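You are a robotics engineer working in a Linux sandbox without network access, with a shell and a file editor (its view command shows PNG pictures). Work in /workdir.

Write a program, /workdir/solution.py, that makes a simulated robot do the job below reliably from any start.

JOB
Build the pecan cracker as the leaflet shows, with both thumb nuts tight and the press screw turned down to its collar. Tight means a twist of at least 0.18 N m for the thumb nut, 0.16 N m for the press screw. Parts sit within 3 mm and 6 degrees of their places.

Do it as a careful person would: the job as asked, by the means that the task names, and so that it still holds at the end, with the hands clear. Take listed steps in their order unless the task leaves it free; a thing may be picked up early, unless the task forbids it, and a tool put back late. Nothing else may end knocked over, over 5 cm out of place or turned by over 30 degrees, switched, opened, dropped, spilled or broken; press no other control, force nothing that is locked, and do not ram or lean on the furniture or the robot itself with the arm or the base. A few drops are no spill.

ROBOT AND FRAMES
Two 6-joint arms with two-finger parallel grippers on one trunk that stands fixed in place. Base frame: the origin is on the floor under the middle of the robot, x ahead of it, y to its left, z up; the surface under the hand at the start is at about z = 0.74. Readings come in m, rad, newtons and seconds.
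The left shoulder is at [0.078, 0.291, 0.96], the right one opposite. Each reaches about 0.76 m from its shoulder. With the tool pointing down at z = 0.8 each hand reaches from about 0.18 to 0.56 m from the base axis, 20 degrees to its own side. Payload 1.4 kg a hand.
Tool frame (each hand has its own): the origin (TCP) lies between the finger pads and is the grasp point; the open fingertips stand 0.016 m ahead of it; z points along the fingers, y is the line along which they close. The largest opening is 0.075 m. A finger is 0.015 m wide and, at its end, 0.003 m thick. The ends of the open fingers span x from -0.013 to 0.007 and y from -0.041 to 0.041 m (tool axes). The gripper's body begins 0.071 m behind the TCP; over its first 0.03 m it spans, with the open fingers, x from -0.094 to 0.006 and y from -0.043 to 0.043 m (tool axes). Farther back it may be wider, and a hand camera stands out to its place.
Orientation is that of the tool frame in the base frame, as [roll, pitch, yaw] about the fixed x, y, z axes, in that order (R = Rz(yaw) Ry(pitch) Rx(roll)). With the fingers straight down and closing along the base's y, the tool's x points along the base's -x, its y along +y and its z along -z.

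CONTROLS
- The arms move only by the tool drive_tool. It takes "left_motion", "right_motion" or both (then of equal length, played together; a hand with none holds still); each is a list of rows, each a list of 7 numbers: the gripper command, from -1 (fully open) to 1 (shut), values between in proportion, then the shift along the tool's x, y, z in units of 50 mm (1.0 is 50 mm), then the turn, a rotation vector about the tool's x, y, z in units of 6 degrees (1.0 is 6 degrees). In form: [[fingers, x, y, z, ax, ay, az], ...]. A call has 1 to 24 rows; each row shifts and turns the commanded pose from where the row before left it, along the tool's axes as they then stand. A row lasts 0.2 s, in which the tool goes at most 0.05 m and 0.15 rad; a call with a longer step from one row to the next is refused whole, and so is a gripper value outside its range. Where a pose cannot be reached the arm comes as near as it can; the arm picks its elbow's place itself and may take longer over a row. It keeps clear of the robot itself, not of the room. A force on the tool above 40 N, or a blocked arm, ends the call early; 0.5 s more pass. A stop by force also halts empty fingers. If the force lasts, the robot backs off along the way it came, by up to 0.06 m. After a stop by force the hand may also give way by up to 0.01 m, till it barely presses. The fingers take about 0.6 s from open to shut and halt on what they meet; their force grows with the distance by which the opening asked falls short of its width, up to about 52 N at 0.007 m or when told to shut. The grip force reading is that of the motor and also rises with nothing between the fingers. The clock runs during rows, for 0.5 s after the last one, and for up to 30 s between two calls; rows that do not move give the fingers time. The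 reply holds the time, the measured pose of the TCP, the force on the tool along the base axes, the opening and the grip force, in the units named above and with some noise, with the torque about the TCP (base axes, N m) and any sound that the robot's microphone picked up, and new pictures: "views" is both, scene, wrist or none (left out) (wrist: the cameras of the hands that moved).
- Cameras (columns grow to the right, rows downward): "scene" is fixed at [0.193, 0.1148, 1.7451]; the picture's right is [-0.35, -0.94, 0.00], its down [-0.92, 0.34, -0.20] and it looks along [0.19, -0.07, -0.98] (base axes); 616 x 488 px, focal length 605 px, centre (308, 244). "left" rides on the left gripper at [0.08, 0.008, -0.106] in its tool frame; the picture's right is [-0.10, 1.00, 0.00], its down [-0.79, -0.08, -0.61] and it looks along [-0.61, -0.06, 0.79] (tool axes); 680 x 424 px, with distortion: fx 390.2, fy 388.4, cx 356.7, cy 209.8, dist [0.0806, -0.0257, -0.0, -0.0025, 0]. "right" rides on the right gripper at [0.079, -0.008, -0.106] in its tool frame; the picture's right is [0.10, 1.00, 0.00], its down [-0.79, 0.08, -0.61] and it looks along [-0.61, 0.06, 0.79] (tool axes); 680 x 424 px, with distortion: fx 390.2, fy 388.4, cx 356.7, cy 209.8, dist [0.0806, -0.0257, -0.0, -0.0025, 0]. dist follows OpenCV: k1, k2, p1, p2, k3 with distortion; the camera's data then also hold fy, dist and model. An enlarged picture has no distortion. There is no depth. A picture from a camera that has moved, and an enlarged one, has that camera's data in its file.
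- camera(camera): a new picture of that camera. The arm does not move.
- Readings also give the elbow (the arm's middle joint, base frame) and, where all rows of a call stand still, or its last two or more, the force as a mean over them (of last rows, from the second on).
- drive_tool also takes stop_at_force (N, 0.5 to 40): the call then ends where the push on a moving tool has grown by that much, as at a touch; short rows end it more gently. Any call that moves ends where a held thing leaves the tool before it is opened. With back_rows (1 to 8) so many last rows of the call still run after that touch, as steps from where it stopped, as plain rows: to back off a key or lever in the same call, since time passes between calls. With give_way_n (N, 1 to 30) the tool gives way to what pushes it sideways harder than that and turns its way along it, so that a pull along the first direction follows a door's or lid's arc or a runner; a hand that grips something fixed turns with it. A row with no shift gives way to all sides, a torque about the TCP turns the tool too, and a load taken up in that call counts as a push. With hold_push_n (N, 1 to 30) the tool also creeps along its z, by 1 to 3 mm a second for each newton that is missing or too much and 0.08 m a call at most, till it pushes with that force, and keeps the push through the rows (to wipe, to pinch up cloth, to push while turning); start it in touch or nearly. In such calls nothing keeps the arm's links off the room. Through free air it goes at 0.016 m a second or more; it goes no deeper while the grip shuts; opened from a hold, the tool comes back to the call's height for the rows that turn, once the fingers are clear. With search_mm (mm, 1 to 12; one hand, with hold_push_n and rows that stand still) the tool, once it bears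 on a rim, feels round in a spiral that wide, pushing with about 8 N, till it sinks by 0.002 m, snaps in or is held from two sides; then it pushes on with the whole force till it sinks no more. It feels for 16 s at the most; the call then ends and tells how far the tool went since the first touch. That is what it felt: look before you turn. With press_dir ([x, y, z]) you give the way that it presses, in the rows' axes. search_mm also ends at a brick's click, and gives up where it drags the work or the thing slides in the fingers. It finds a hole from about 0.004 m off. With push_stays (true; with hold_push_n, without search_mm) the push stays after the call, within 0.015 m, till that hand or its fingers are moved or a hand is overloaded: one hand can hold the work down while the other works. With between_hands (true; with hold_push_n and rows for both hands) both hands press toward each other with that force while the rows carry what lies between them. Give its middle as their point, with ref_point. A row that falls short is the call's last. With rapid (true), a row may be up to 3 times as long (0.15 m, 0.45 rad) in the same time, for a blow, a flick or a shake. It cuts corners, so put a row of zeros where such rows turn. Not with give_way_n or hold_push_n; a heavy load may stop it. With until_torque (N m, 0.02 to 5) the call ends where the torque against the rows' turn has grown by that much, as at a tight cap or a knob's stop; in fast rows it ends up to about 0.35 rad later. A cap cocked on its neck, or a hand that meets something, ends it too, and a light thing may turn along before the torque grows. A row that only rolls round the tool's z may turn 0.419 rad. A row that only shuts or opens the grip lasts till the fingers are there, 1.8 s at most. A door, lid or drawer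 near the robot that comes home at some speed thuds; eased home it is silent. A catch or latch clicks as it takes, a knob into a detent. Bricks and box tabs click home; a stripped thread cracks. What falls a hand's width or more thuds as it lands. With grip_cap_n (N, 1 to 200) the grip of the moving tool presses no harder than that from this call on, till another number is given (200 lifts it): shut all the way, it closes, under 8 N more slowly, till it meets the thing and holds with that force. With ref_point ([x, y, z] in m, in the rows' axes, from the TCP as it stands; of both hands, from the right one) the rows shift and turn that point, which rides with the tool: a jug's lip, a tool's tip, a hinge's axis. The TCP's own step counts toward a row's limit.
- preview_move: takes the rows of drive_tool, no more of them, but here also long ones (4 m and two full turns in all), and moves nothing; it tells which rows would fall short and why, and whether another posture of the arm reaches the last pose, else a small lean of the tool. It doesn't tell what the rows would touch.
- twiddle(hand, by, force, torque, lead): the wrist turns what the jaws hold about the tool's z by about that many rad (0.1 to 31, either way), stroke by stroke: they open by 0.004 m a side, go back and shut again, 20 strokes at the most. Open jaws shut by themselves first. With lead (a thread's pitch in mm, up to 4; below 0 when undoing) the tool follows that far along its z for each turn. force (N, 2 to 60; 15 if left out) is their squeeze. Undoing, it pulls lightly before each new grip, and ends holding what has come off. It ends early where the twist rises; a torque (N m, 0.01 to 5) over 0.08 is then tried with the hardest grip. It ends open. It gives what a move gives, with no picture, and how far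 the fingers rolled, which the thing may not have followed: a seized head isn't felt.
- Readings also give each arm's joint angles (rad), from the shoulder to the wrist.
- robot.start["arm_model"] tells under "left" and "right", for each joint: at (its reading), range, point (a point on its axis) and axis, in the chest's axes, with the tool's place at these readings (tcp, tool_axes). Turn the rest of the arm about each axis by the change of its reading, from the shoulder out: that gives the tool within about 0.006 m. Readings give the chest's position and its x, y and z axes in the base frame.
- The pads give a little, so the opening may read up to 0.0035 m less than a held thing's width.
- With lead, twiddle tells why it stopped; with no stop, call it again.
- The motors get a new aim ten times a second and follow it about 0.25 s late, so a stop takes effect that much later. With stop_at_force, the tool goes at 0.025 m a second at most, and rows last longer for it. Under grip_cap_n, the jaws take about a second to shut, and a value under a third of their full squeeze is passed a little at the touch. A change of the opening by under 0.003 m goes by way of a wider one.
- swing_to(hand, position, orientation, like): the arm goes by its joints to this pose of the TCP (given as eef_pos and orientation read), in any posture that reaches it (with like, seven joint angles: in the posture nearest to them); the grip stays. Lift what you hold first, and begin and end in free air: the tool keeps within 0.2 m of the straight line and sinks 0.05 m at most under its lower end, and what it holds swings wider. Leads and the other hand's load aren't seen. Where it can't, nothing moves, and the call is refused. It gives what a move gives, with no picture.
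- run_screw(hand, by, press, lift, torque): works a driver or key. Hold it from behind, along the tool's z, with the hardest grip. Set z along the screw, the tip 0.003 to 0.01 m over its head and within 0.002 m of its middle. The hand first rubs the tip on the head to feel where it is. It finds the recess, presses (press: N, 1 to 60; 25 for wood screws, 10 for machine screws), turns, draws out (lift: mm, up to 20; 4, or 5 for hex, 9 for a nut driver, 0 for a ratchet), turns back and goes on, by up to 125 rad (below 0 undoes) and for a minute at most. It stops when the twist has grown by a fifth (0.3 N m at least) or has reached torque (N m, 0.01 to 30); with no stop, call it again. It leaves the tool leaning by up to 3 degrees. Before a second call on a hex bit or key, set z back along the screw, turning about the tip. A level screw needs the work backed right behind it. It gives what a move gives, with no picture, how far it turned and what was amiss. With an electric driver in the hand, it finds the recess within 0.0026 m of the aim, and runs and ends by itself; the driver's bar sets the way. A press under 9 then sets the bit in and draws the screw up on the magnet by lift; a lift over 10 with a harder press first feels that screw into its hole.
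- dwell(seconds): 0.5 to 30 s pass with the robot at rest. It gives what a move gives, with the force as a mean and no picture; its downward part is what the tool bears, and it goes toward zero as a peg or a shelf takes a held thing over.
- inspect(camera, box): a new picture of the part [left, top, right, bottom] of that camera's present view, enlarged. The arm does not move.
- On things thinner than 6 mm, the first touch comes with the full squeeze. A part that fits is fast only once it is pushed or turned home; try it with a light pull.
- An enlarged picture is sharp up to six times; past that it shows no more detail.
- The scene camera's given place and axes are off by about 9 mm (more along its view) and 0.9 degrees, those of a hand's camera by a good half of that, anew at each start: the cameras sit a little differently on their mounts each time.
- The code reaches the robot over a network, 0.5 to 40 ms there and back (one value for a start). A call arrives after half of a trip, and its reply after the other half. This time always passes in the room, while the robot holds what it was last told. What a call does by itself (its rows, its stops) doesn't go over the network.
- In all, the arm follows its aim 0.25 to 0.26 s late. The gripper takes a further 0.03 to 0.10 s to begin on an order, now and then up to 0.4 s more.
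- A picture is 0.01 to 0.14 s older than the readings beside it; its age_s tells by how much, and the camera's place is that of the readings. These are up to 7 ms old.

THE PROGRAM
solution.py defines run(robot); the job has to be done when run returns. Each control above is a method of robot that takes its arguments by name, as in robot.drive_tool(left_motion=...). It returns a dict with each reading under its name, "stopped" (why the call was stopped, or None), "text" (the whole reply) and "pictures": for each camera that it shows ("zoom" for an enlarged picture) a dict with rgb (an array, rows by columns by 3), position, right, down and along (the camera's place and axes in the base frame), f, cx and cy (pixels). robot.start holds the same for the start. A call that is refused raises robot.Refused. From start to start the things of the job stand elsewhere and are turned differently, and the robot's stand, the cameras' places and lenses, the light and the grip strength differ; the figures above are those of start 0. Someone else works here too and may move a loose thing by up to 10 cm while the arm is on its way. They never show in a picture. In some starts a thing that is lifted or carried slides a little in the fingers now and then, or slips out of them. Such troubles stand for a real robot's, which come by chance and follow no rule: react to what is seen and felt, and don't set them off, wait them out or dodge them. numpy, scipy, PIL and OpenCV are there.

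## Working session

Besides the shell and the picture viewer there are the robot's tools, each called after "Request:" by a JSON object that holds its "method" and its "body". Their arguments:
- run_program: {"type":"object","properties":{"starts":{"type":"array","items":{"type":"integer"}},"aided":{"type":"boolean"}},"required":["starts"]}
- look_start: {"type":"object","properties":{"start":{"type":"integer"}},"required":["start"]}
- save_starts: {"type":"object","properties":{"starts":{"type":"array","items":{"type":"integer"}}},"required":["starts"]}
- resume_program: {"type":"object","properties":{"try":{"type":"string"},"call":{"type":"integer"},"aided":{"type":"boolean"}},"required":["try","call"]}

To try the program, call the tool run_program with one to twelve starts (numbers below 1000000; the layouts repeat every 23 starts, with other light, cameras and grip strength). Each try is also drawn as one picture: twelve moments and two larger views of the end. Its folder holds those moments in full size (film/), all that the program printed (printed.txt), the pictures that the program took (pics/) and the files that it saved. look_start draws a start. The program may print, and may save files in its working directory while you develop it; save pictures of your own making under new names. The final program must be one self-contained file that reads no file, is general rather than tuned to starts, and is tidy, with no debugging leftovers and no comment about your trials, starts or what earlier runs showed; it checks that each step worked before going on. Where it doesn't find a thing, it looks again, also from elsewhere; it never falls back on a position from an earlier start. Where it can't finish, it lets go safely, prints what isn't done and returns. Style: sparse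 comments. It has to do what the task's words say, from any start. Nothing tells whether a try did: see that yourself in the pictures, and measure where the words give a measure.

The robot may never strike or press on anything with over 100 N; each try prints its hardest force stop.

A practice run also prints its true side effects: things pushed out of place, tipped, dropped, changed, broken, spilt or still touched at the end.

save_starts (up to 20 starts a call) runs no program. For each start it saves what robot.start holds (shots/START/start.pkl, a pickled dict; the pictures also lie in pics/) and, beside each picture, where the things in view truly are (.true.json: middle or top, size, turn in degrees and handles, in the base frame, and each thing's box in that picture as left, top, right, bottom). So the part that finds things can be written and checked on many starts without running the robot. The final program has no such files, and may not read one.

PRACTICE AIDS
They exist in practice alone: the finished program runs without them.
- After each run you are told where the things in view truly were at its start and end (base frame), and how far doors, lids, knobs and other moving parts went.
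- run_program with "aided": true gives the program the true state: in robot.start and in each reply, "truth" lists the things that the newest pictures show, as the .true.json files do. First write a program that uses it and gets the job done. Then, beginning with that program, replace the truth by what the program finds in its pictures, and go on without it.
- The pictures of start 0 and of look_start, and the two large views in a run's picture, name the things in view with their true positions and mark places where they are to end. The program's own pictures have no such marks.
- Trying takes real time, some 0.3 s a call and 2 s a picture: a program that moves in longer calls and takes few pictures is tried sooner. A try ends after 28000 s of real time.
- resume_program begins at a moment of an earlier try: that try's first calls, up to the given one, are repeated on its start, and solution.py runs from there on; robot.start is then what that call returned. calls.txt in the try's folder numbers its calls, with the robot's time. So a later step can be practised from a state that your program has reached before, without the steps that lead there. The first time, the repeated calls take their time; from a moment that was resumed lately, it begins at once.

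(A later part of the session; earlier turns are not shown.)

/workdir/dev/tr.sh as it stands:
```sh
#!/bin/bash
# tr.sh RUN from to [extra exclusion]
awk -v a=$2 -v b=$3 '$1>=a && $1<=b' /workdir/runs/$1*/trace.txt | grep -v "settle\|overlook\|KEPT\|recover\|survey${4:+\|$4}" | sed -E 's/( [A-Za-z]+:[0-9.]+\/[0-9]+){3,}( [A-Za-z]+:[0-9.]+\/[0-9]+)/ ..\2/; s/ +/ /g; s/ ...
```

```bash
cd /workdir; cat dev/c_arm.py
```

```text
# ---------------------------------------------------------------- what the pictures have told

class Belief:
    """A Kalman filter for the errors of joints and camera mounts, and for the base's place."""
    FIRST = {'left': 0, 'right': 33, 'scene': 66}
    BASE, TABLE = slice(72, 75), 75
    FLEX = rad([0, 3, 1, 7, 7, 0])
    PLAY = rad([0.14, 0.04, 0.0, 0.0, 0.08, 0.06])
    SLACK = rad([0.07, 0.05, 0.05, 0.06, 0.06, 0.05])

    def __init__(self):
        arm = np.r_[[0.006] * 3, rad([0.7] * 3), rad([0.8, 1, 1, 2, 2, 3]), self.SLACK, self.SLACK, self.FLEX / 2,
                    0.002, 0.002, 0.003]
        self.P = np.diag(np.r_[arm, arm, 0.009, 0.009, 0.015, rad([0.9] * 3), 1, 1, 1, 0.002] ** 2)
        self.x = np.zeros(len(self.P))
        self.x[self.TABLE] = 0.74

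    def part(self, camera, k, x=None):
        """Block k of a camera's errors: mount, joint offsets, gear play, passing slack, flex, root."""
        first = self.FIRST[camera] + 6 * k
        return (self.x if x is None else x)[first:first + 6]

    @property
    def table(self):
        return self.x[self.TABLE]

    def base(self, x=None):
        x = self.x if x is None else x
        bx, by, yaw = x[self.BASE]
        return rigid(rz(yaw), (bx, by, x[self.TABLE]))

    def place_base(self, pose):
        """Forgets where the base was, and takes a rough new place that is turned the same way round."""
        self.x[self.BASE] = *pose[:2, 3], self.x[self.BASE][2] + wrap(yaw_of(pose) - self.x[self.BASE][2], np.pi)
        self.P[self.BASE], self.P[:, self.BASE] = 0, 0
        self.P[self.BASE, self.BASE] = np.diag([0.02, 0.02, 0.15]) ** 2

    def fade_slack(self, side, moved):
        first = self.FIRST[side] + 18
        at, keep = slice(first, first + 6), np.exp(-np.abs(moved) / rad(1.0))
        self.x[at] *= keep
        self.P[at] *= keep[:, None]
        self.P[:, at] *= keep
        self.P[at, at] += np.diag((1 - keep ** 2) * self.SLACK ** 2)

    def slopes(self, f, x):
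        y = f(x)
        return y, np.stack([(f(x + 1e-6 * e) - y) / 1e-6 for e in np.eye(len(x))], 1)

    def spread(self, f):
        H = self.slopes(f, self.x)[1]
        return H @ self.P @ H.T

    def learn(self, residual, noise, gate=np.inf):
        """Takes in one observation, unless it is too surprising."""
        x = self.x
        for _ in range(3):
            r, H = self.slopes(residual, x)
            r += H @ (self.x - x)
            S = H @ self.P @ H.T + noise
            K = np.linalg.solve(S, H @ self.P).T
            x, before = self.x - K @ r, x
            if np.abs(x - before).max() < 0.003:
                break
        self.surprise = r @ np.linalg.solve(S, r)
        if self.surprise > gate:
            return False
        A = np.eye(len(x)) - K @ H
        self.x, self.P = x, A @ self.P @ A.T + K @ noise @ K.T
        return True


# ---------------------------------------------------------------- cameras and arms

class Eye:
    """The fixed camera over the table."""
    ERROR = 0.025

    def __init__(self, rig, side):
        self.rig, self.side, self.belief = rig, side, rig.belief
        self.mount = View(rig.first_picture(side)).stated

    def lens(self, x=None):
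        return self.mount @ twist(self.belief.part(self.side, 0, x))

    def camera(self, x=None):
        return self.lens(x)

    def carried(self):
        return []

    def blockers(self, known):
        """What may hide things from this camera, in its frame; `known` are shapes placed in the room."""
        back = inv(self.camera())
        return [(shape, back @ pose) for shape, pose in [*known, *self.carried()]]

    def view(self, known=()):
        view = View(self.rig.call('camera', camera=self.side)['pictures'][self.side])
        view.blockers = self.blockers(known)
        return view

    def zoom(self, view, shape, M):
        """An enlarged picture of a shape whose pose is given in the camera's frame."""
        point, radius = apply(M, shape.height / 2 * UP), max(1.3 * shape.radius + 0.006, 0.65 * shape.height)
        half = np.array([view.w / view.h, 1]) * np.clip(view.f[0] * radius / point[2], view.h / 11, view.h / 2.4)
        middle = np.clip(view.project(point), half, [view.w, view.h] - half)
        corners = [int(v) for v in np.r_[middle - half, middle + half]]
        zoom = View(self.rig.call('inspect', camera=self.side, box=corners)['pictures']['zoom'])
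        zoom.blockers = view.blockers
        return zoom


class Arm(Eye):
    """One arm, steered by its true poses. It keeps track of the pose that the robot was told."""
    ERROR = 0.008
    OPENING, STRAIGHT = 0.075, 0.4
    FRICTION = rad([0.45, 1.55, 0.95, 0.8, 0.8, 0.8])
    LAG = np.array([-FRICTION, FRICTION]) - rad([0, 0.3, 0.13, 0, 0, 0])
    SCATTER = rad([0.12, 0.2, 0.3, 0.23, 0.12, 0.14])
    STIFFNESS = np.array([80, 80, 80, 10, 10, 10])
    SUBSETS = [np.flatnonzero([k >> j & 1 for j in range(6)]) for k in range(1, 64)]

    def __init__(self, rig, side):
        super().__init__(rig, side)
        start = rig.reading
        self.chain = Chain(start['arm_model'][side], rigid(np.array(start['chest axes']).T, start['chest position']))
        self.shoulder = self.chain.points[0, :2]
        self.q, self.flank, self.grip = self.joints(), np.zeros(6), -1.0
        self.aim, self.load = self.chain.fk(self.q), self.levers(self.q)
        self.mount, self.lag, self.shove = inv(self.aim) @ self.mount, self.LAG.copy(), np.full((2, 6), 0.85)
        self.holds, self.hold, self.parked = None, np.eye(4), False

    def read(self, name):
        return self.rig.reading[f'{self.side}_{name}']

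    @property
    def width(self):
        return self.read('gripper_width')

    def joints(self):
        """The joint readings, refined by the finer reading of the tool's place."""
        q = np.array(self.read('joint angles'))[Chain.JOINTS]
        T = rigid(Rotation.from_euler('xyz', self.read('orientation')).as_matrix(), self.read('eef_pos'))
        w = 1 / np.array([5e-5] * 3 + [4e-4] * 3)
        A = np.vstack([self.chain.jacobian(q) * w[:, None], np.eye(6) / 6e-4])
        return q + np.linalg.lstsq(A, np.r_[gap(T, self.chain.fk(q)) * w, np.zeros(6)], rcond=None)[0]

    def update(self):
        q = self.joints()
        moved = np.where(np.abs(q - self.q) > rad(0.04), q - self.q, 0)
        self.q, self.flank = q, np.clip(self.flank + moved / rad(0.12), -1, 1)
        self.load = self.levers(q)
        self.belief.fade_slack(self.side, moved)

    def levers(self, q):
        """By how much the hand's weight has a longer lever on each joint than usual."""
        T, axes, points = self.chain.frames(q)
        d = apply(T, [-0.044, 0, -0.12]) - points
        return axes[:, 1] * d[:, 0] - axes[:, 0] * d[:, 1] - [0, 0.4, 0.3, 0.04, 0, 0]

    def offsets(self, levers, x=None):
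        return self.belief.part(self.side, 1, x) + (Belief.FLEX + self.belief.part(self.side, 4, x)) * levers

    def true_joints(self, x=None):
        play, slack = (self.belief.part(self.side, k, x) for k in (2, 3))
        return self.q + self.offsets(self.load, x) - (Belief.PLAY + play) * self.flank + slack

    def pose(self, x=None):
        return shift(*self.belief.part(self.side, 5, x)[:3]) @ self.chain.fk(self.true_joints(x))

    def camera(self, x=None):
        return self.pose(x) @ self.lens(x)

    def carried(self):
        return [(Fingers(self.width), self.pose())] + [(self.holds, self.pose() @ self.hold)] * bool(self.holds)

    def solve(self, T, margin=0.05):
        """The joint readings at which the tool is truly at T, or None."""
        q = self.chain.ik(shift(*-self.belief.part(self.side, 5)[:3]) @ T)
        if q is None:
            return None
        q = q - self.offsets(self.levers(q))
        low, high = self.chain.limits.T
        return q if np.all((q > low + margin) & (q < high - margin)) and q[2] > self.STRAIGHT + margin else None

    def row(self, step):
        return [float(v) for v in (self.grip, *step[:3] / 0.05, *step[3:] / rad(6))]

    def drive(self, rows, **options):
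        return self.rig.call('drive_tool', **{f'{self.side}_motion': rows}, **options)

    def send(self, aims, **stops):
        """Plays joint aims, one row each where the step allows it. Tells whether they were played to the end."""
        rows, poses, T, self.parked = [], [], self.aim, False
        for q in aims:
            whole = untwist(inv(T) @ self.chain.fk(q))
            n = math.ceil(max(norm(whole[:3]) / 0.049, norm(whole[3:]) / 0.149, 1e-6))
            for k in range(n):
                step = np.r_[rot(-whole[3:] * k / n) @ whole[:3], whole[3:]] / n
                T = T @ twist(step)
                rows.append(self.row(step))
                poses.append(T)
        for i in range(0, len(rows), 24):
            reply = self.drive(rows[i:i + 24], **stops)
            self.aim = poses[i:i + 24][-1]
            if reply['stopped'] or 'out of reach' in reply['text']:
                self.anchor()
                if 'left the tool' in reply['text']:
                    self.holds = None
                if reply['stopped'] and not (stops and 'torque' in reply['stopped']):
                    raise Trouble(f"the {self.side} arm was {reply['stopped']}")
                return False
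        return True

    def passes(self, stations):
        """Whether the robot would let the arm go by these joint positions."""
        rows, T, q = [], self.aim, self.q
        for goal in stations:
            for s in np.arange(1, 9) / 8:
                U = self.chain.fk(self.ahead(q + (goal - q) * s, np.sign(goal - q)))
                rows.append(self.row(untwist(inv(T) @ U)))
                T = U
            q = goal
        return 'every row is in reach' in self.rig.call('preview_move', **{f'{self.side}_motion': rows})['text']

    def anchor(self):
        """Tells the robot a known pose: the one at which the arm stands."""
        self.aim = self.chain.fk(self.ahead(self.q, 0))
        self.rig.call('swing_to', hand=self.side, position=self.aim[:3, 3].tolist(),
                      orientation=Rotation.from_matrix(self.aim[:3, :3]).as_euler('xyz').tolist())

    def strain(self, q):
        """The joints' friction relative to the usual; the shoulder's grows with the arm's reach."""
        return np.r_[1, norm(self.chain.fk(q)[:2, 3] - self.shoulder) / 0.4, 1, 1, 1, 1]

    def ahead(self, q, way):
        """The aims at which the joints reach q against friction, when they move in the given ways."""
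        return q + self.strain(q) * (self.lag.mean(0) + way * (self.lag[1] - self.lag[0]) / 2)

    def follow(self, path, press=0.0, **stops):
        """Runs along joint positions, leading each joint by its friction and by the press that is wanted."""
        aims, behind, band = [], self.q, rad(0.15)
        for q in path:
            behind = np.clip(behind, q - band, q + band)
            way, bend = (q - behind) / band, -press * self.chain.jacobian(q)[2] / self.STIFFNESS
            if not aims:
                aims.append(self.ahead(self.q, 0.6 * way) + bend)
            aims.append(self.ahead(q, way) + bend)
        return self.send(aims + aims[-1:], **stops)

    def trace(self, poses, press=0.0, **stops):
        path = [self.solve(T, 0.01) for T in poses]
        if any(q is None for q in path):
            raise Trouble(f'the way is out of reach of the {self.side} arm')
        return self.follow(path, press, **stops)

    def glide(self, goal, step=0.02, start=None, press=0.0):
        """Moves the tool in a straight line."""
        start = self.pose() if start is None else start
        way = gap(goal, start)
        n = math.ceil(max(norm(way[:3]) / step, norm(way[3:]) / min(0.12, 8 * step), 1))
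        self.trace([rigid(rot(way[3:] * s) @ start[:3, :3], start[:3, 3] + way[:3] * s)
                    for s in np.arange(1, n + 1) / n], press)

    def swing(self, *stations):
        """Moves by the joints from station to station, without sagging between them."""
        path, start = [], self.q
        for goal in stations:
            n = math.ceil(np.abs((goal - start) / [0.08, 0.08, 0.1, 0.1, 0.1, 0.1]).max()) + 3
            low, high = (self.chain.fk(q)[2, 3] for q in (start, goal))
            for s in (1 - np.cos(np.pi * np.arange(1, n + 1) / n)) / 2:
                q = start + (goal - start) * s
                q[1] += max(low + (high - low) * s - self.chain.fk(q)[2, 3], 0) / self.chain.jacobian(q)[2, 1]
                path.append(q)
            start, leg = goal, goal - start
        if self.follow(path):
            short = np.clip((start - self.q) / self.strain(start), -rad(0.5), rad(0.5))
            for j in np.flatnonzero(np.abs(leg) > rad(4)):
                self.lag[int(leg[j] > 0), j] += 0.2 * short[j]

    def nudge(self, change):
        """A small step of some joints; the aim shakes so that they do not stick."""
        way, q = np.sign(change), self.q
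        which = (way > 0).astype(int), np.arange(6)
        push = way * self.shove[which]
        if not self.send([self.ahead(q, 0.7 * push)] + [self.ahead(q + change, k * push) for k in (1.3, 0.7, 1.3, 0.7, 0.7)]):
            return False
        moved = (self.q - q) * way
        more = 0.6 * (np.abs(change) - moved) / self.FRICTION + 0.1 * (moved < np.minimum(rad(0.1), np.abs(change) / 2))
        self.shove[which] = np.clip(self.shove[which] + np.clip(more, -0.3, 0.4), 0.4, 1.7)
        return True

    def settle(self, goal, point=(0, 0, 0), slack=(0.0005, 0.001, 0.012, 0.012), tries=8):
        """Brings a point of the tool to its place, within a slack across, in height, in tilt and in turn."""
        across, height, tilt, turn = slack
        self.shove += 0.2 * (0.85 - self.shove)
        for left in range(tries, -1, -1):
            here = self.pose() @ shift(*point)
            J = self.chain.jacobian(self.true_joints(), here[:3, 3])
            W = np.eye(6)
            W[:2, 2] = -J[:2, 1] / J[2, 1]
            W /= np.array([across, across, height, tilt, tilt, turn])[:, None]
            miss, J = W @ gap(goal @ shift(*point), here), W @ J
            if norm(miss) < 1.2 or not left:
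                return norm(miss)
            options = []
            for joints in self.SUBSETS:
                change = np.zeros(6)
                change[joints] = np.linalg.lstsq(J[:, joints], miss, rcond=None)[0]
                scatter = np.sum((J * self.SCATTER)[:, joints] ** 2)
                options.append((np.sum((miss - J @ change) ** 2) + 0.35 * scatter, change))
            cost, change = min(options, key=lambda o: o[0])
            if cost > 0.7 * miss @ miss:
                return norm(miss)
            taken_up = (Belief.PLAY + self.belief.part(self.side, 2)) * (np.sign(change) - self.flank)
            if not self.nudge(np.where(change != 0, change + taken_up, 0)):
                return norm(miss)

    def hover(self, goal, height):
        """The pose from which the shoulder alone lowers the tool to `goal`."""
        way = self.chain.jacobian(self.true_joints(), goal[:3, 3])[:, 1]
        way *= height / way[2]
        return rigid(rot(way[3:]) @ goal[:3, :3], goal[:3, 3] + way[:3])

    def sink(self, by):
        change = np.eye(6)[1] * -by / self.chain.jacobian(self.q)[2, 1]
        self.follow([self.q + change * s for s in np.arange(1, 6) / 5])

    def feel_way_in(self):
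        """Lets the robot press down and feel round, for a part that has caught on an edge."""
        self.anchor()
        self.drive([self.row(np.zeros(6))] * 4, hold_push_n=10, search_mm=3, press_dir=(-self.pose()[2, :3]).tolist())
        self.anchor()

    def fingers(self, width, force=200):
        self.grip = float(np.clip(1 - 2 * width / self.OPENING, -1, 1))
        reply = self.drive([self.row(np.zeros(6))] * (2 if width else 4), grip_cap_n=force)
        if reply['stopped'] or 'out of reach' in reply['text']:
            self.anchor()

    def learn_fingers(self, views):
        def expected(x=None):
            return views[0].project(apply(inv(self.lens(x)), Fingers.tips(self.width)))
        tips = fingertips(views, expected())
        return tips is not None and self.belief.learn(lambda x: (expected(x) - tips).ravel(), 0.4 * np.eye(4), 25)


class Rig:
    def __init__(self, robot):
        self.robot, self.reading, self.belief = robot, dict(robot.start), Belief()
        self.arms = {}
        self.scene = Eye(self, 'scene')
        self.arms = {side: Arm(self, side) for side in ('left', 'right')}

    def call(self, name, **arguments):
        reply = getattr(self.robot, name)(**arguments)
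        self.reading.update(reply)
        for arm in self.arms.values():
            arm.update()
        return reply

    def first_picture(self, camera):
        return self.robot.start['pictures'].get(camera) or self.call('camera', camera=camera)['pictures'][camera]
```

```bash
cd /workdir; dev/tr.sh 031_start8 202 260 'sight\|trace'; cat dev/y_drop.py; cat dev/e18.py; ls runs | tail -30; nproc
```

```text
 202 mount Bridge 0
 202 fetch Bridge T[498. 44. 830.]
 206 exam scene .. Bridge:0.90/222 OK [287.36 188.88 742.91] ax [ 0. -0. 1.] 72 | cracker bridge err [-6.62 -1.13 2.91] tilt 0 yaw 0.2
 207 exam scene .. Bridge:0.49/95 NO [528.25 42. 756.91] ax [ 0.82 0.56 -0.13] 249 | anvil cup err [ 33.1 1.68 -15.68] tilt 0 yaw -85.7
 207 confirm left Bridge[287.38 188.87 742.91] -1.152
 211 exam left .. Bridge:0.99/215 OK [289.99 188.96 740.98] ax [-0. -0. 1.] 72 | cracker bridge err [-4.02 -1.05 0.98] tilt 0 yaw 0.1
 213 plan Grip(2.7 left p21 take-76 put3 sw0)
 213 pick Bridge[289.98 188.95 740.98] Grip(2.7 left p21 take-76 put3 sw0)
 218 exam left Bridge:0.92/181 Bridge:0.96/181 OK [287.96 188.37 741.67] d [-2.01 -0.58 0.69 0.14 -0. -0.03] | cracker bridge err [-6.04 -1.66 1.67] tilt 0 yaw 0.1
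 221 exam left Bridge:0.87/171 Bridge:0.90/172 OK [288.41 188.27 741.5 ] d [ 0.45 -0.07 -0.17 0.18 -0.06 0.09] | cracker bridge err [-5.6 -1.77 1.5 ] tilt 0 yaw 0.2
 224 shut 200 0.0282 50.1
 225 insert Grip(2.7 left p21 take-76 put3 sw0) 0
 230 exam left Bridge:0.85/176 Bridge:0.84/176 OK [446.98 45.38 885.13] d [ 0.71 0.05 0.34 0.05 0.25 -0.01] | cracker bridge err [-6.55 -2.67 -0.13] tilt 11 yaw -0.4
 236 exam left Bridge:0.93/176 Bridge:0.94/176 OK [493.42 43.62 858.18] d [ 0.13 0.02 0.13 0.1 -0.6 0.03] | cracker bridge err [-7.43 -2.52 -0.82] tilt 1 yaw -0.4
 246 sink [ -0.84 -0.76 110.77 -0.03 0.88] h2  F [-2.4, 1.8, -0.4] T [0.01, 0.07, -0.01] w 28.2/49.7
 247 let_go left
 250 check_seat left Bridge[ 0. 0. 90.5]
 253 exam left Bridge:0.84/165 Bridge:0.84/166 OK [498.51 43.25 830. ] d [ 0.42 -0.48 -0.03 -0.09 0.74 0.47] | cracker bridge err [-5.34 -3.74 -1. ] tilt 0 yaw 0.3
 253 inspect model [ 0. 0. 90.5] seen [ 0.64 0.05 90.47 -0.65 0.37 0.47]
 255 END 454.0 cpu 54.824639271

# drops on purpose, to practise the recovery
DROPS = {}
def drop(job, arm):
    note('DROP', arm.holds.__name__, (arm.pose() @ arm.hold)[:3, 3] * 1e3)
    arm.fingers(0.06); arm.fingers(0)
    job.check_width(arm, arm.holds)
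_insert = Job.insert
def _ins(job, grip, x):
    arm, shape = grip.arm, grip.arm.holds
    todo = DROPS.get((shape, round(x, 2)), [])
    if todo:
        kind, a, b = todo.pop(0)
        if kind == 'table':
            spot = job.room.free_spots()[0]
            job.travel(arm, raised(arm, rigid(hand_axes(bearing(arm, spot) + b, grip.pitch + rad(a)), spot), job.ceiling(arm)))
        else:
            job.approach(arm, x, grip.put); job.check_hold(arm)
            T = job.carrying(arm, job.seat(x, shape.TOUCH + b) @ shift(*a), grip.put)
            job.travel(arm, T); arm.settle(T, tries=3)
        drop(job, arm)
    return _insert(job, grip, x)
Job.insert = _ins
Job.tighten = lambda job, part, x: setattr(part, 'pose', shift(x, 0, part.shape.HOME))
def run(robot):
    job = restore(robot, '030_start8', 202); job.todo = job.todo[:1]; job.build()
020_start10
020_start11
020_start2
020_start4
020_start5
020_start6
020_start7
020_start8
021_start3
022_start0
023_start0
024_start0
024_start2
024_start3
024_start7
025_start0
025_start3
025_start6
025_start7
026_start0
027_start0
028_start0
029_start0
030_start1
030_start10
030_start4
030_start5
030_start6
030_start8
031_start8
2
```

```bash
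cd /workdir/dev; ./mk.sh x_dev.py; cat a_math.py | head -160
```

```text
"""Builds the pecan cracker: anvil cup, bridge, two thumb nuts, press screw."""
import functools
import itertools
import math
from dataclasses import dataclass

import cv2
import numpy as np
from scipy.spatial.transform import Rotation

rad = np.radians
norm = np.linalg.norm
UP = np.array([0.0, 0.0, 1.0])
DOWN = np.diag([-1.0, 1.0, -1.0])


class Trouble(Exception):
    """A step did not come out as it should."""


# ---------------------------------------------------------------- rigid motions

def rot(v):
    x, y, z = v
    a = math.sqrt(x * x + y * y + z * z)
    K = np.array([[0, -z, y], [z, 0, -x], [-y, x, 0.0]])
    if a < 1e-9:
        return np.eye(3) + K
    return np.eye(3) + math.sin(a) / a * K + (1 - math.cos(a)) / a ** 2 * K @ K


def rotvec(R):
    return Rotation.from_matrix(R).as_rotvec()


def rz(a):
    return rot([0, 0, a])


def rigid(R=np.eye(3), p=(0, 0, 0)):
    T = np.eye(4)
    T[:3, :3], T[:3, 3] = R, p
    return T


def shift(x=0.0, y=0.0, z=0.0):
    return rigid(p=(x, y, z))


def inv(T):
    return rigid(T[:3, :3].T, -T[:3, :3].T @ T[:3, 3])


def apply(T, X):
    return np.asarray(X, float) @ T[:3, :3].T + T[:3, 3]


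def twist(x):
    return rigid(rot(x[3:]), x[:3])


def untwist(T):
    return np.r_[T[:3, 3], rotvec(T[:3, :3])]


def gap(A, B):
    """Shift and turn that lead from pose B to pose A, in the room's axes."""
    return np.r_[A[:3, 3] - B[:3, 3], rotvec(A[:3, :3] @ B[:3, :3].T)]


def wrap(a, period=2 * np.pi):
    return (a + period / 2) % period - period / 2


def yaw_of(T):
    return math.atan2(T[1, 0], T[0, 0])


def tilt_of(T):
    return math.acos(np.clip(T[2, 2], -1, 1))


def upright(T):
    return rigid(rz(yaw_of(T)), T[:3, 3])


def heading_of(tool):
    return math.atan2(-tool[1, 0], -tool[0, 0])


def spun(T, pivot, by):
    """T turned about the upright line through a point."""
    return rigid(rz(by), pivot - rz(by) @ pivot) @ T


def hand_axes(heading, pitch=0.0, side=0.0):
    """Fingers down, the camera facing `heading`; pitch swings the fingers that way."""
    return rz(heading) @ rot([0, -pitch, 0]) @ rot([side, 0, 0]) @ DOWN


class Chain:
    """Kinematics of one arm, from the model that the robot gives."""
    JOINTS = [0, 1, 3, 4, 5, 6]
    SQUARE = np.array([0, 0, np.pi / 2, 0, np.pi / 2, 0])

    def __init__(self, model, chest):
        pick = self.JOINTS
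        self.at = np.array(model['at'])[pick]
        self.limits = np.array(model['range'])[pick]
        self.points = apply(chest, np.array(model['point'])[pick])
        axes = np.array(model['axis'])[pick] @ chest[:3, :3].T
        self.axes = axes / norm(axes, axis=1, keepdims=True)
        u, _, v = np.linalg.svd(np.array(model['tool_axes']).T)
        self.tool = chest @ rigid(u @ v, model['tcp'])
        self.square = tool, axes, points = self.frames(self.SQUARE)
        self.wrist = apply(inv(tool), points[5] + axes[5] * (axes[5] @ (points[4] - points[5])))

    def frames(self, q):
        R, t = np.eye(3), np.zeros(3)
        axes, points = np.empty((6, 3)), np.empty((6, 3))
        for i in range(6):
            axes[i], points[i] = R @ self.axes[i], R @ self.points[i] + t
            R = R @ rot(self.axes[i] * (q[i] - self.at[i]))
            t = points[i] - R @ self.points[i]
        return rigid(R, t) @ self.tool, axes, points

    def fk(self, q):
        return self.frames(q)[0]

    def jacobian(self, q, point=None):
        T, axes, points = self.frames(q)
        return np.vstack([np.cross(axes, (T[:3, 3] if point is None else point) - points).T, axes.T])

    def ik(self, T, margin=0.0):
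        """The elbow-up joint angles for a tool pose, or None."""
        tool, axes, points = self.square
        foot = points[0]
        wrist = apply(T, self.wrist) - foot
        bearing = math.atan2(wrist[1], wrist[0])
        R = rz(-bearing) @ T[:3, :3] @ tool[:3, :3].T
        pitch, side, spin = math.atan2(-R[2, 0], R[0, 0]), math.asin(np.clip(R[1, 0], -1, 1)), math.atan2(-R[1, 2], R[1, 1])
        shoulder, elbow, knuckle, middle = (complex(p[0] - foot[0], p[2] - foot[2])
                                            for p in (*points[1:4], apply(tool, self.wrist)))
        upper, fore = elbow - shoulder, knuckle - elbow
        span = complex(norm(wrist[:2]), wrist[2]) - (middle - knuckle) * np.exp(-1j * pitch) - shoulder
        bend = (abs(span) ** 2 + abs(upper) ** 2 - abs(fore) ** 2) / (2 * abs(span) * abs(upper))
        if abs(bend) > 0.998:
            return None
        first = span / abs(span) * abs(upper) * np.exp(1j * math.acos(bend))
        a, b = -np.angle(first / upper), -np.angle((span - first) / fore)
        turns = [bearing * axes[0, 2], a, b - a, wrap(pitch - b), side * axes[4, 2], spin * axes[5, 0]]
        q = self.SQUARE + turns
        inside = (q > self.limits[:, 0] + margin) & (q < self.limits[:, 1] - margin)
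        return q if inside.all() else None
```

Request:
{"method": "run_program", "body": {"starts": [8,10,4], "aided": true}}

```text
start 8: the program ran to its end; ended at 1600 s after 860 calls; force stops 0; side effects: none; picture: runs/032_start8/film.png
truly, at the start (base frame, m): cracker base middle [0.505, 0.046, 0.798], turned -53.0 degrees; anvil cup middle [0.453, 0.41, 0.753], turned 97.0 degrees; cracker bridge middle [0.504, 0.312, 0.752], turned 0.0 degrees; thumb nut middle [0.272, -0.236, 0.748], turned 123.0 degrees; thumb nut middle [0.373, -0.032, 0.748], turned 140.0 degrees; press screw middle [0.343, -0.102, 0.777], turned 148.0 degrees; oak block middle [0.393, -0.124, 0.76], turned -82.0 degrees
truly, at the end (base frame, m): cracker base middle [0.505, 0.046, 0.798], turned -53.0 degrees; anvil cup middle [0.504, 0.046, 0.771], turned 6.0 degrees; cracker bridge middle [0.505, 0.046, 0.843], turned -53.0 degrees; thumb nut middle [0.541, -0.002, 0.855], turned -119.0 degrees; thumb nut middle [0.468, 0.094, 0.855], turned 146.0 degrees; press screw middle [0.505, 0.046, 0.857], turned -140.0 degrees; berry sprig middle [0.538, 0.706, 0.786], turned -90.0 degrees; oak block middle [0.393, -0.124, 0.76], turned -82.0 degrees
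Setback: the anvil cup is not where it was

start 10: the program ran to its end; ended at 1840 s after 1005 calls; force stops 0; side effects: none; picture: runs/032_start10/film.png
truly, at the start (base frame, m): cracker base middle [0.51, 0.033, 0.798], turned 155.0 degrees; anvil cup middle [0.333, 0.142, 0.753], turned -158.0 degrees; cracker bridge middle [0.46, 0.231, 0.752], turned -130.0 degrees; thumb nut middle [0.239, -0.118, 0.748], turned 75.0 degrees; thumb nut middle [0.309, -0.062, 0.748], turned 56.0 degrees; press screw middle [0.55, -0.095, 0.777], turned 111.0 degrees; oak block middle [0.455, -0.14, 0.76], turned -90.0 degrees; whole pecan middle [0.718, -0.129, 0.755], turned -4.0 degrees
truly, at the end (base frame, m): cracker base middle [0.51, 0.033, 0.798], turned 155.0 degrees; anvil cup middle [0.51, 0.033, 0.771], turned -133.0 degrees; cracker bridge middle [0.511, 0.032, 0.843], turned 155.0 degrees; thumb nut middle [0.565, 0.008, 0.855], turned 159.0 degrees; thumb nut middle [0.456, 0.058, 0.855], turned 163.0 degrees; press screw middle [0.511, 0.032, 0.857], turned 169.0 degrees
Setback: the anvil cup is not where it was

start 4: the program ran to its end; ended at 1582 s after 848 calls; force stops 0; side effects: none; picture: runs/032_start4/film.png
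truly, at the start (base frame, m): cracker base middle [0.467, 0.049, 0.798], turned 50.0 degrees; anvil cup middle [0.317, 0.085, 0.753], turned 41.0 degrees; cracker bridge middle [0.392, 0.349, 0.752], turned 2.0 degrees; thumb nut middle [0.294, -0.161, 0.748], turned 122.0 degrees; thumb nut middle [0.303, 0.008, 0.748], turned 111.0 degrees; press screw middle [0.587, -0.167, 0.777], turned 9.0 degrees; oak block middle [0.455, -0.19, 0.76], turned -90.0 degrees
truly, at the end (base frame, m): cracker base middle [0.467, 0.049, 0.798], turned 49.0 degrees; anvil cup middle [0.467, 0.049, 0.771], turned 20.0 degrees; cracker bridge middle [0.467, 0.048, 0.843], turned -130.0 degrees; thumb nut middle [0.506, 0.095, 0.855], turned -130.0 degrees; thumb nut middle [0.428, 0.003, 0.855], turned -137.0 degrees; press screw middle [0.467, 0.048, 0.857], turned 58.0 degrees; berry sprig middle [0.538, 0.706, 0.786], turned -90.0 degrees; oak block middle [0.455, -0.19, 0.76], turned -90.0 degrees
Setback: the anvil cup is not where it was
```

```bash
cd /workdir; for s in 8 10 4; do echo == $s; grep -h "pull \|plan \|TROUBLE\|STOPPED\|SOUND\|REACH\|feel_way\|END" runs/032_start$s/trace.txt | sed -E 's/ +/ /g' | cut -c1-170; done; cat runs/032_start8/printed.txt | tail -20; ls runs/032_start8 | head -30
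```

```text
== 8
 62 plan Grip(6.0 left p21 take16 put-50 sw0)
 66 TROUBLE the anvil cup is not where it was
 77 plan Grip(6.3 left p21 take60 put-50 sw0)
 125 plan Grip(2.6 left p21 take41 put-12 sw0)
 168 STOPPED drive_tool stopped in row 4 (left hand): it sank and bears again, or is held from two sides; the commanded pose is now the measured one
 169 feel_way_in [ 0.72 -0.82 89.94 0.04 -0.07] h-10 lag [ 0.03 -0.29 -0.14 -0.13 0.02 0.05] F [-3.5, 1.1, 0.3] T [-0.08, -0.11, 0.04] w 27.6/49.8
 181 plan Grip(7.6 left p7 take42 put73 sw180)
 223 plan Grip(3.6 left p7 take73 put73 sw180)
 332 STOPPED drive_tool stopped in row 8 (left hand): the torque grew by the amount asked; the commanded pose is now the measured one
 345 pull True [0.23, 0.27, 0.36, 0.39, 0.4]
 358 plan Grip(9.7 right p35 take87 put72 sw90)
 359 plan Grip(0.5 right p-16 take-33 put-33 sw0)
 393 plan Grip(10.0 right p35 take73 put72 sw90)
 441 plan Grip(9.2 right p35 take72 put72 sw90)
 633 STOPPED drive_tool stopped in row 11 (right hand): the torque grew by the amount asked; the commanded pose is now the measured one
 641 pull True [0.43]
 655 plan Grip(6.4 left p28 take298 put10 sw90)
 695 plan Grip(5.2 left p28 take30 put30 sw120)
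 801 STOPPED drive_tool stopped in row 5 (left hand): the torque grew by the amount asked; the commanded pose is now the measured one
 814 pull False [0.06, 0.11, 0.1, 0.12, 0.1]
 842 STOPPED drive_tool stopped in row 4 (left hand): the torque grew by the amount asked; the commanded pose is now the measured one
 852 pull True [0.5]
 860 END 1600.3 cpu 117.4675264
== 10
 58 plan Grip(6.7 right p28 take59 put67 sw0)
 62 TROUBLE the anvil cup is not where it was
 76 plan Grip(6.7 left p21 take-33 put-21 sw0)
 122 plan Grip(2.9 left p28 take11 put-64 sw0)
 156 feel_way_in [ 1.3 -0.6 89.5 -0.37 -2.83] h-66 lag [-0.07 -0.13 -0.31 -0.14 0.01 -0.09] F [-0.7, -0.2, -0.1] T [-0.03, 0.0, -0.07] w 27.6/52.7
 169 plan Grip(4.4 left p14 take-66 put59 sw180)
 206 plan Grip(3.8 left p14 take59 put59 sw180)
 305 STOPPED drive_tool stopped in row 8 (left hand): the torque grew by the amount asked; the commanded pose is now the measured one
 319 pull True [0.26, 0.31, 0.35, 0.38, 0.4]
 331 plan Grip(12.4 left p35 take-97 put-0 sw60)
 334 plan Grip(0.5 right p-8 take65 put65 sw0)
 371 plan Grip(12.1 left p35 take-67 put-0 sw60)
 411 plan Grip(11.8 left p35 take-0 put-0 sw60)
 659 STOPPED drive_tool stopped in row 8 (left hand): the torque grew by the amount asked; the commanded pose is now the measured one
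 671 pull True [0.18, 0.18, 0.29, 0.46]
 685 plan Grip(12.0 right p35 take81 put66 sw60)
 686 plan Grip(1.4 right p40 take53 put53 sw0)
 727 plan Grip(7.1 left p35 take296 put19 sw90)
 764 plan Grip(8.2 left p28 take-1 put-1 sw60)
 997 pull True [0.22, 0.48]
1005 END 1839.6 cpu 142.62450669799998
== 4
 61 plan Grip(6.1 right p21 take77 put51 sw0)
 65 TROUBLE the anvil cup is not where it was
 79 plan Grip(6.1 left p21 take-15 put-41 sw0)
 124 plan Grip(1.8 left p21 take90 put318 sw0)
 175 plan Grip(4.1 left p14 take-80 put52 sw180)
 218 plan Grip(3.4 left p14 take52 put52 sw180)
 246 STOPPED drive_tool stopped in row 5 (left hand): the torque grew by the amount asked; the commanded pose is now the measured one
 258 pull False [0.06, 0.08, 0.11, 0.08, 0.09]
 325 STOPPED drive_tool stopped in row 5 (left hand): the torque grew by the amount asked; the commanded pose is now the measured one
 337 pull False [0.09, 0.09, 0.03, 0.07, 0.07]
 352 STOPPED drive_tool stopped in row 6 (left hand): the torque grew by the amount asked; the commanded pose is now the measured one
 362 pull True [0.21, 0.47]
 374 plan Grip(4.9 left p21 take-73 put56 sw150)
 417 plan Grip(4.6 left p21 take56 put56 sw150)
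 446 STOPPED drive_tool stopped in row 4 (left hand): the torque grew by the amount asked; the commanded pose is now the measured one
 458 pull False [0.05, 0.03, 0.1, 0.06, 0.11]
 493 STOPPED drive_tool stopped in row 5 (left hand): the torque grew by the amount asked; the commanded pose is now the measured one
 505 pull False [0.06, 0.1, 0.09, 0.13, 0.05]
 550 STOPPED drive_tool stopped in row 5 (left hand): the torque grew by the amount asked; the commanded pose is now the measured one
 562 pull False [0.04, 0.05, 0.07, 0.07, 0.06]
 585 pull True [0.33, 0.46]
 600 plan Grip(9.3 right p41 take400 put91 sw90)
 601 plan Grip(0.6 right p32 take15 put15 sw0)
 632 plan Grip(4.4 left p21 take320 put29 sw120)
 671 plan Grip(3.8 left p21 take19 put19 sw120)
 831 STOPPED drive_tool stopped in row 5 (left hand): the torque grew by the amount asked; the commanded pose is now the measured one
 840 pull True [0.28, 0.5]
 848 END 1581.9 cpu 123.765406961
Setback: the anvil cup is not where it was
calls.txt
film
film.png
log.pkl
pics
printed.txt
solution.py
state_120.pkl
state_140.pkl
state_175.pkl
state_194.pkl
state_222.pkl
state_350.pkl
state_408.pkl
state_440.pkl
state_56.pkl
state_646.pkl
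state_670.pkl
state_69.pkl
state_694.pkl
state_90.pkl
trace.txt
```

View /workdir/runs/032_start10/film.png

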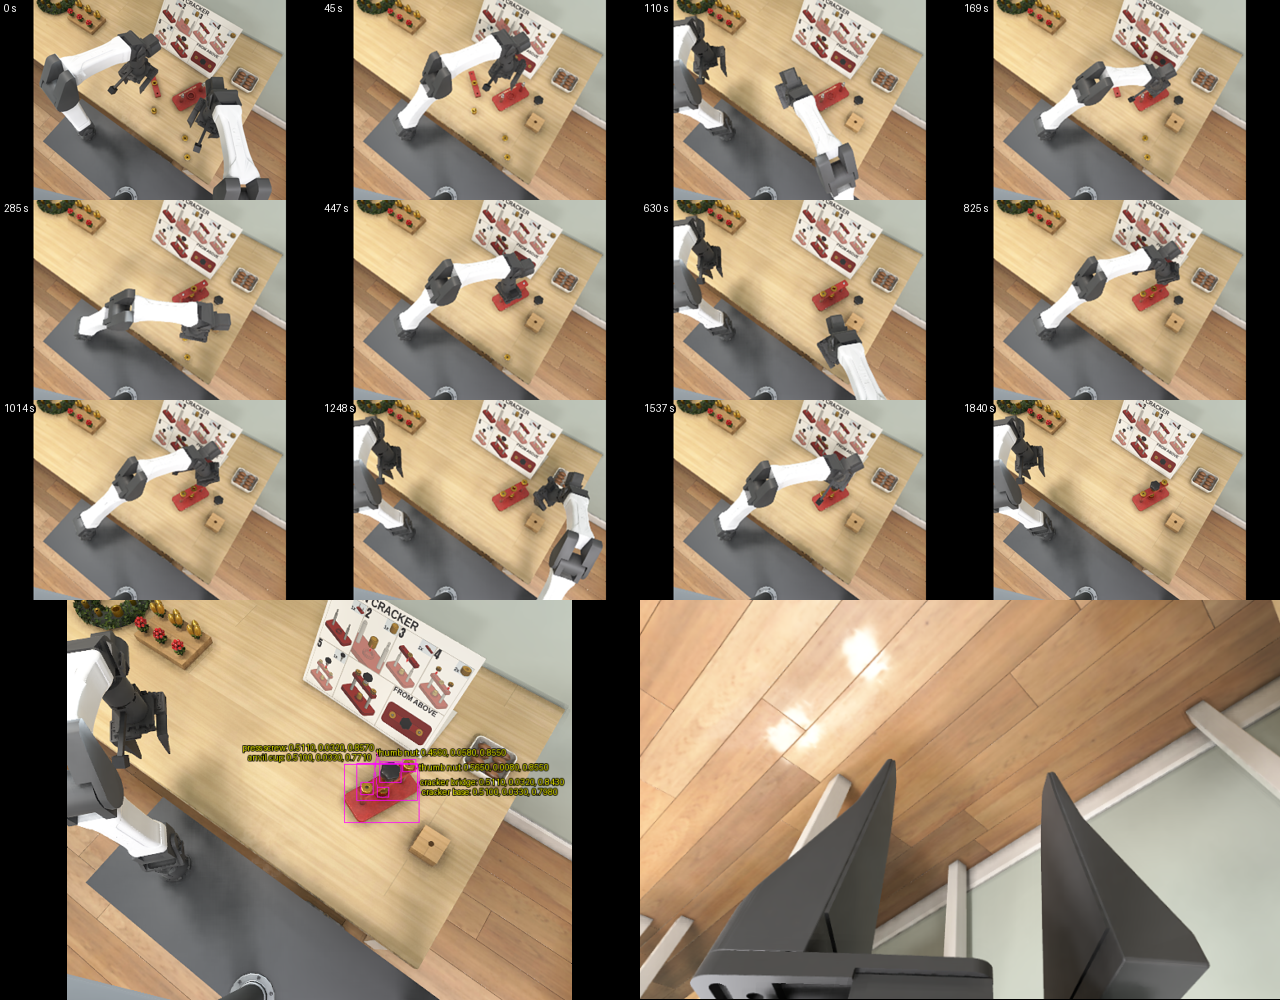

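```bash
cd /workdir; for d in runs/02[0-9]* runs/03*; do if [ -f $d/trace.txt ]; then n=$(grep -c "left the tool\|not between the fingers\|SOUND" $d/trace.txt); [ $n -gt 0 ] && { echo "== $d"; grep "left the tool\|not between the fingers\|SOUND\|DROP" $d/trace.txt | sed -E 's/ +/ /g' | cut -c1-200 | head -5; }; fi; done
```

```text
== runs/024_start3
 72 TROUBLE the anvil cup is not between the fingers
1662 TROUBLE the press screw is not between the fingers
== runs/024_start7
 132 STOPPED drive_tool stopped in row 8 (left hand): the held thing left the tool; the commanded pose is now the measured one
 133 TROUBLE the left arm did not get there: stopped in row 8 (left hand): the held thing left the tool; the commanded pose is now the measured one
== runs/025_start6
 84 STOPPED drive_tool stopped in row 11 (left hand): the held thing left the tool; the commanded pose is now the measured one
 85 TROUBLE the left arm was stopped in row 11 (left hand): the held thing left the tool; the commanded pose is now the measured one
== runs/027_start0
 95 DROP Cup [381.41 -60.63 882.21]
 96 SOUND ['heard: thud']
 97 TROUBLE the anvil cup is not between the fingers
== runs/028_start0
 95 DROP Cup [383.17 -61.59 881.41]
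 96 SOUND ['heard: thud']
 97 TROUBLE the anvil cup is not between the fingers
 169 DROP Cup [467. 102.2 783.85]
 171 TROUBLE the anvil cup is not between the fingers
== runs/029_start0
 549 DROP Screw [301.81 -21.6 890.49]
 550 SOUND ['heard: thud']
 551 TROUBLE the press screw is not between the fingers
 586 DROP Screw [451.1 112.18 886.06]
 587 SOUND ['heard: thud']
== runs/030_start8
 196 STOPPED drive_tool stopped in row 10 (left hand): the held thing left the tool; the commanded pose is now the measured one
 196 SOUND ['heard: thud']
 197 TROUBLE the left arm was stopped in row 10 (left hand): the held thing left the tool; the commanded pose is now the measured one
 200 TROUBLE the bridge is not between the fingers
```

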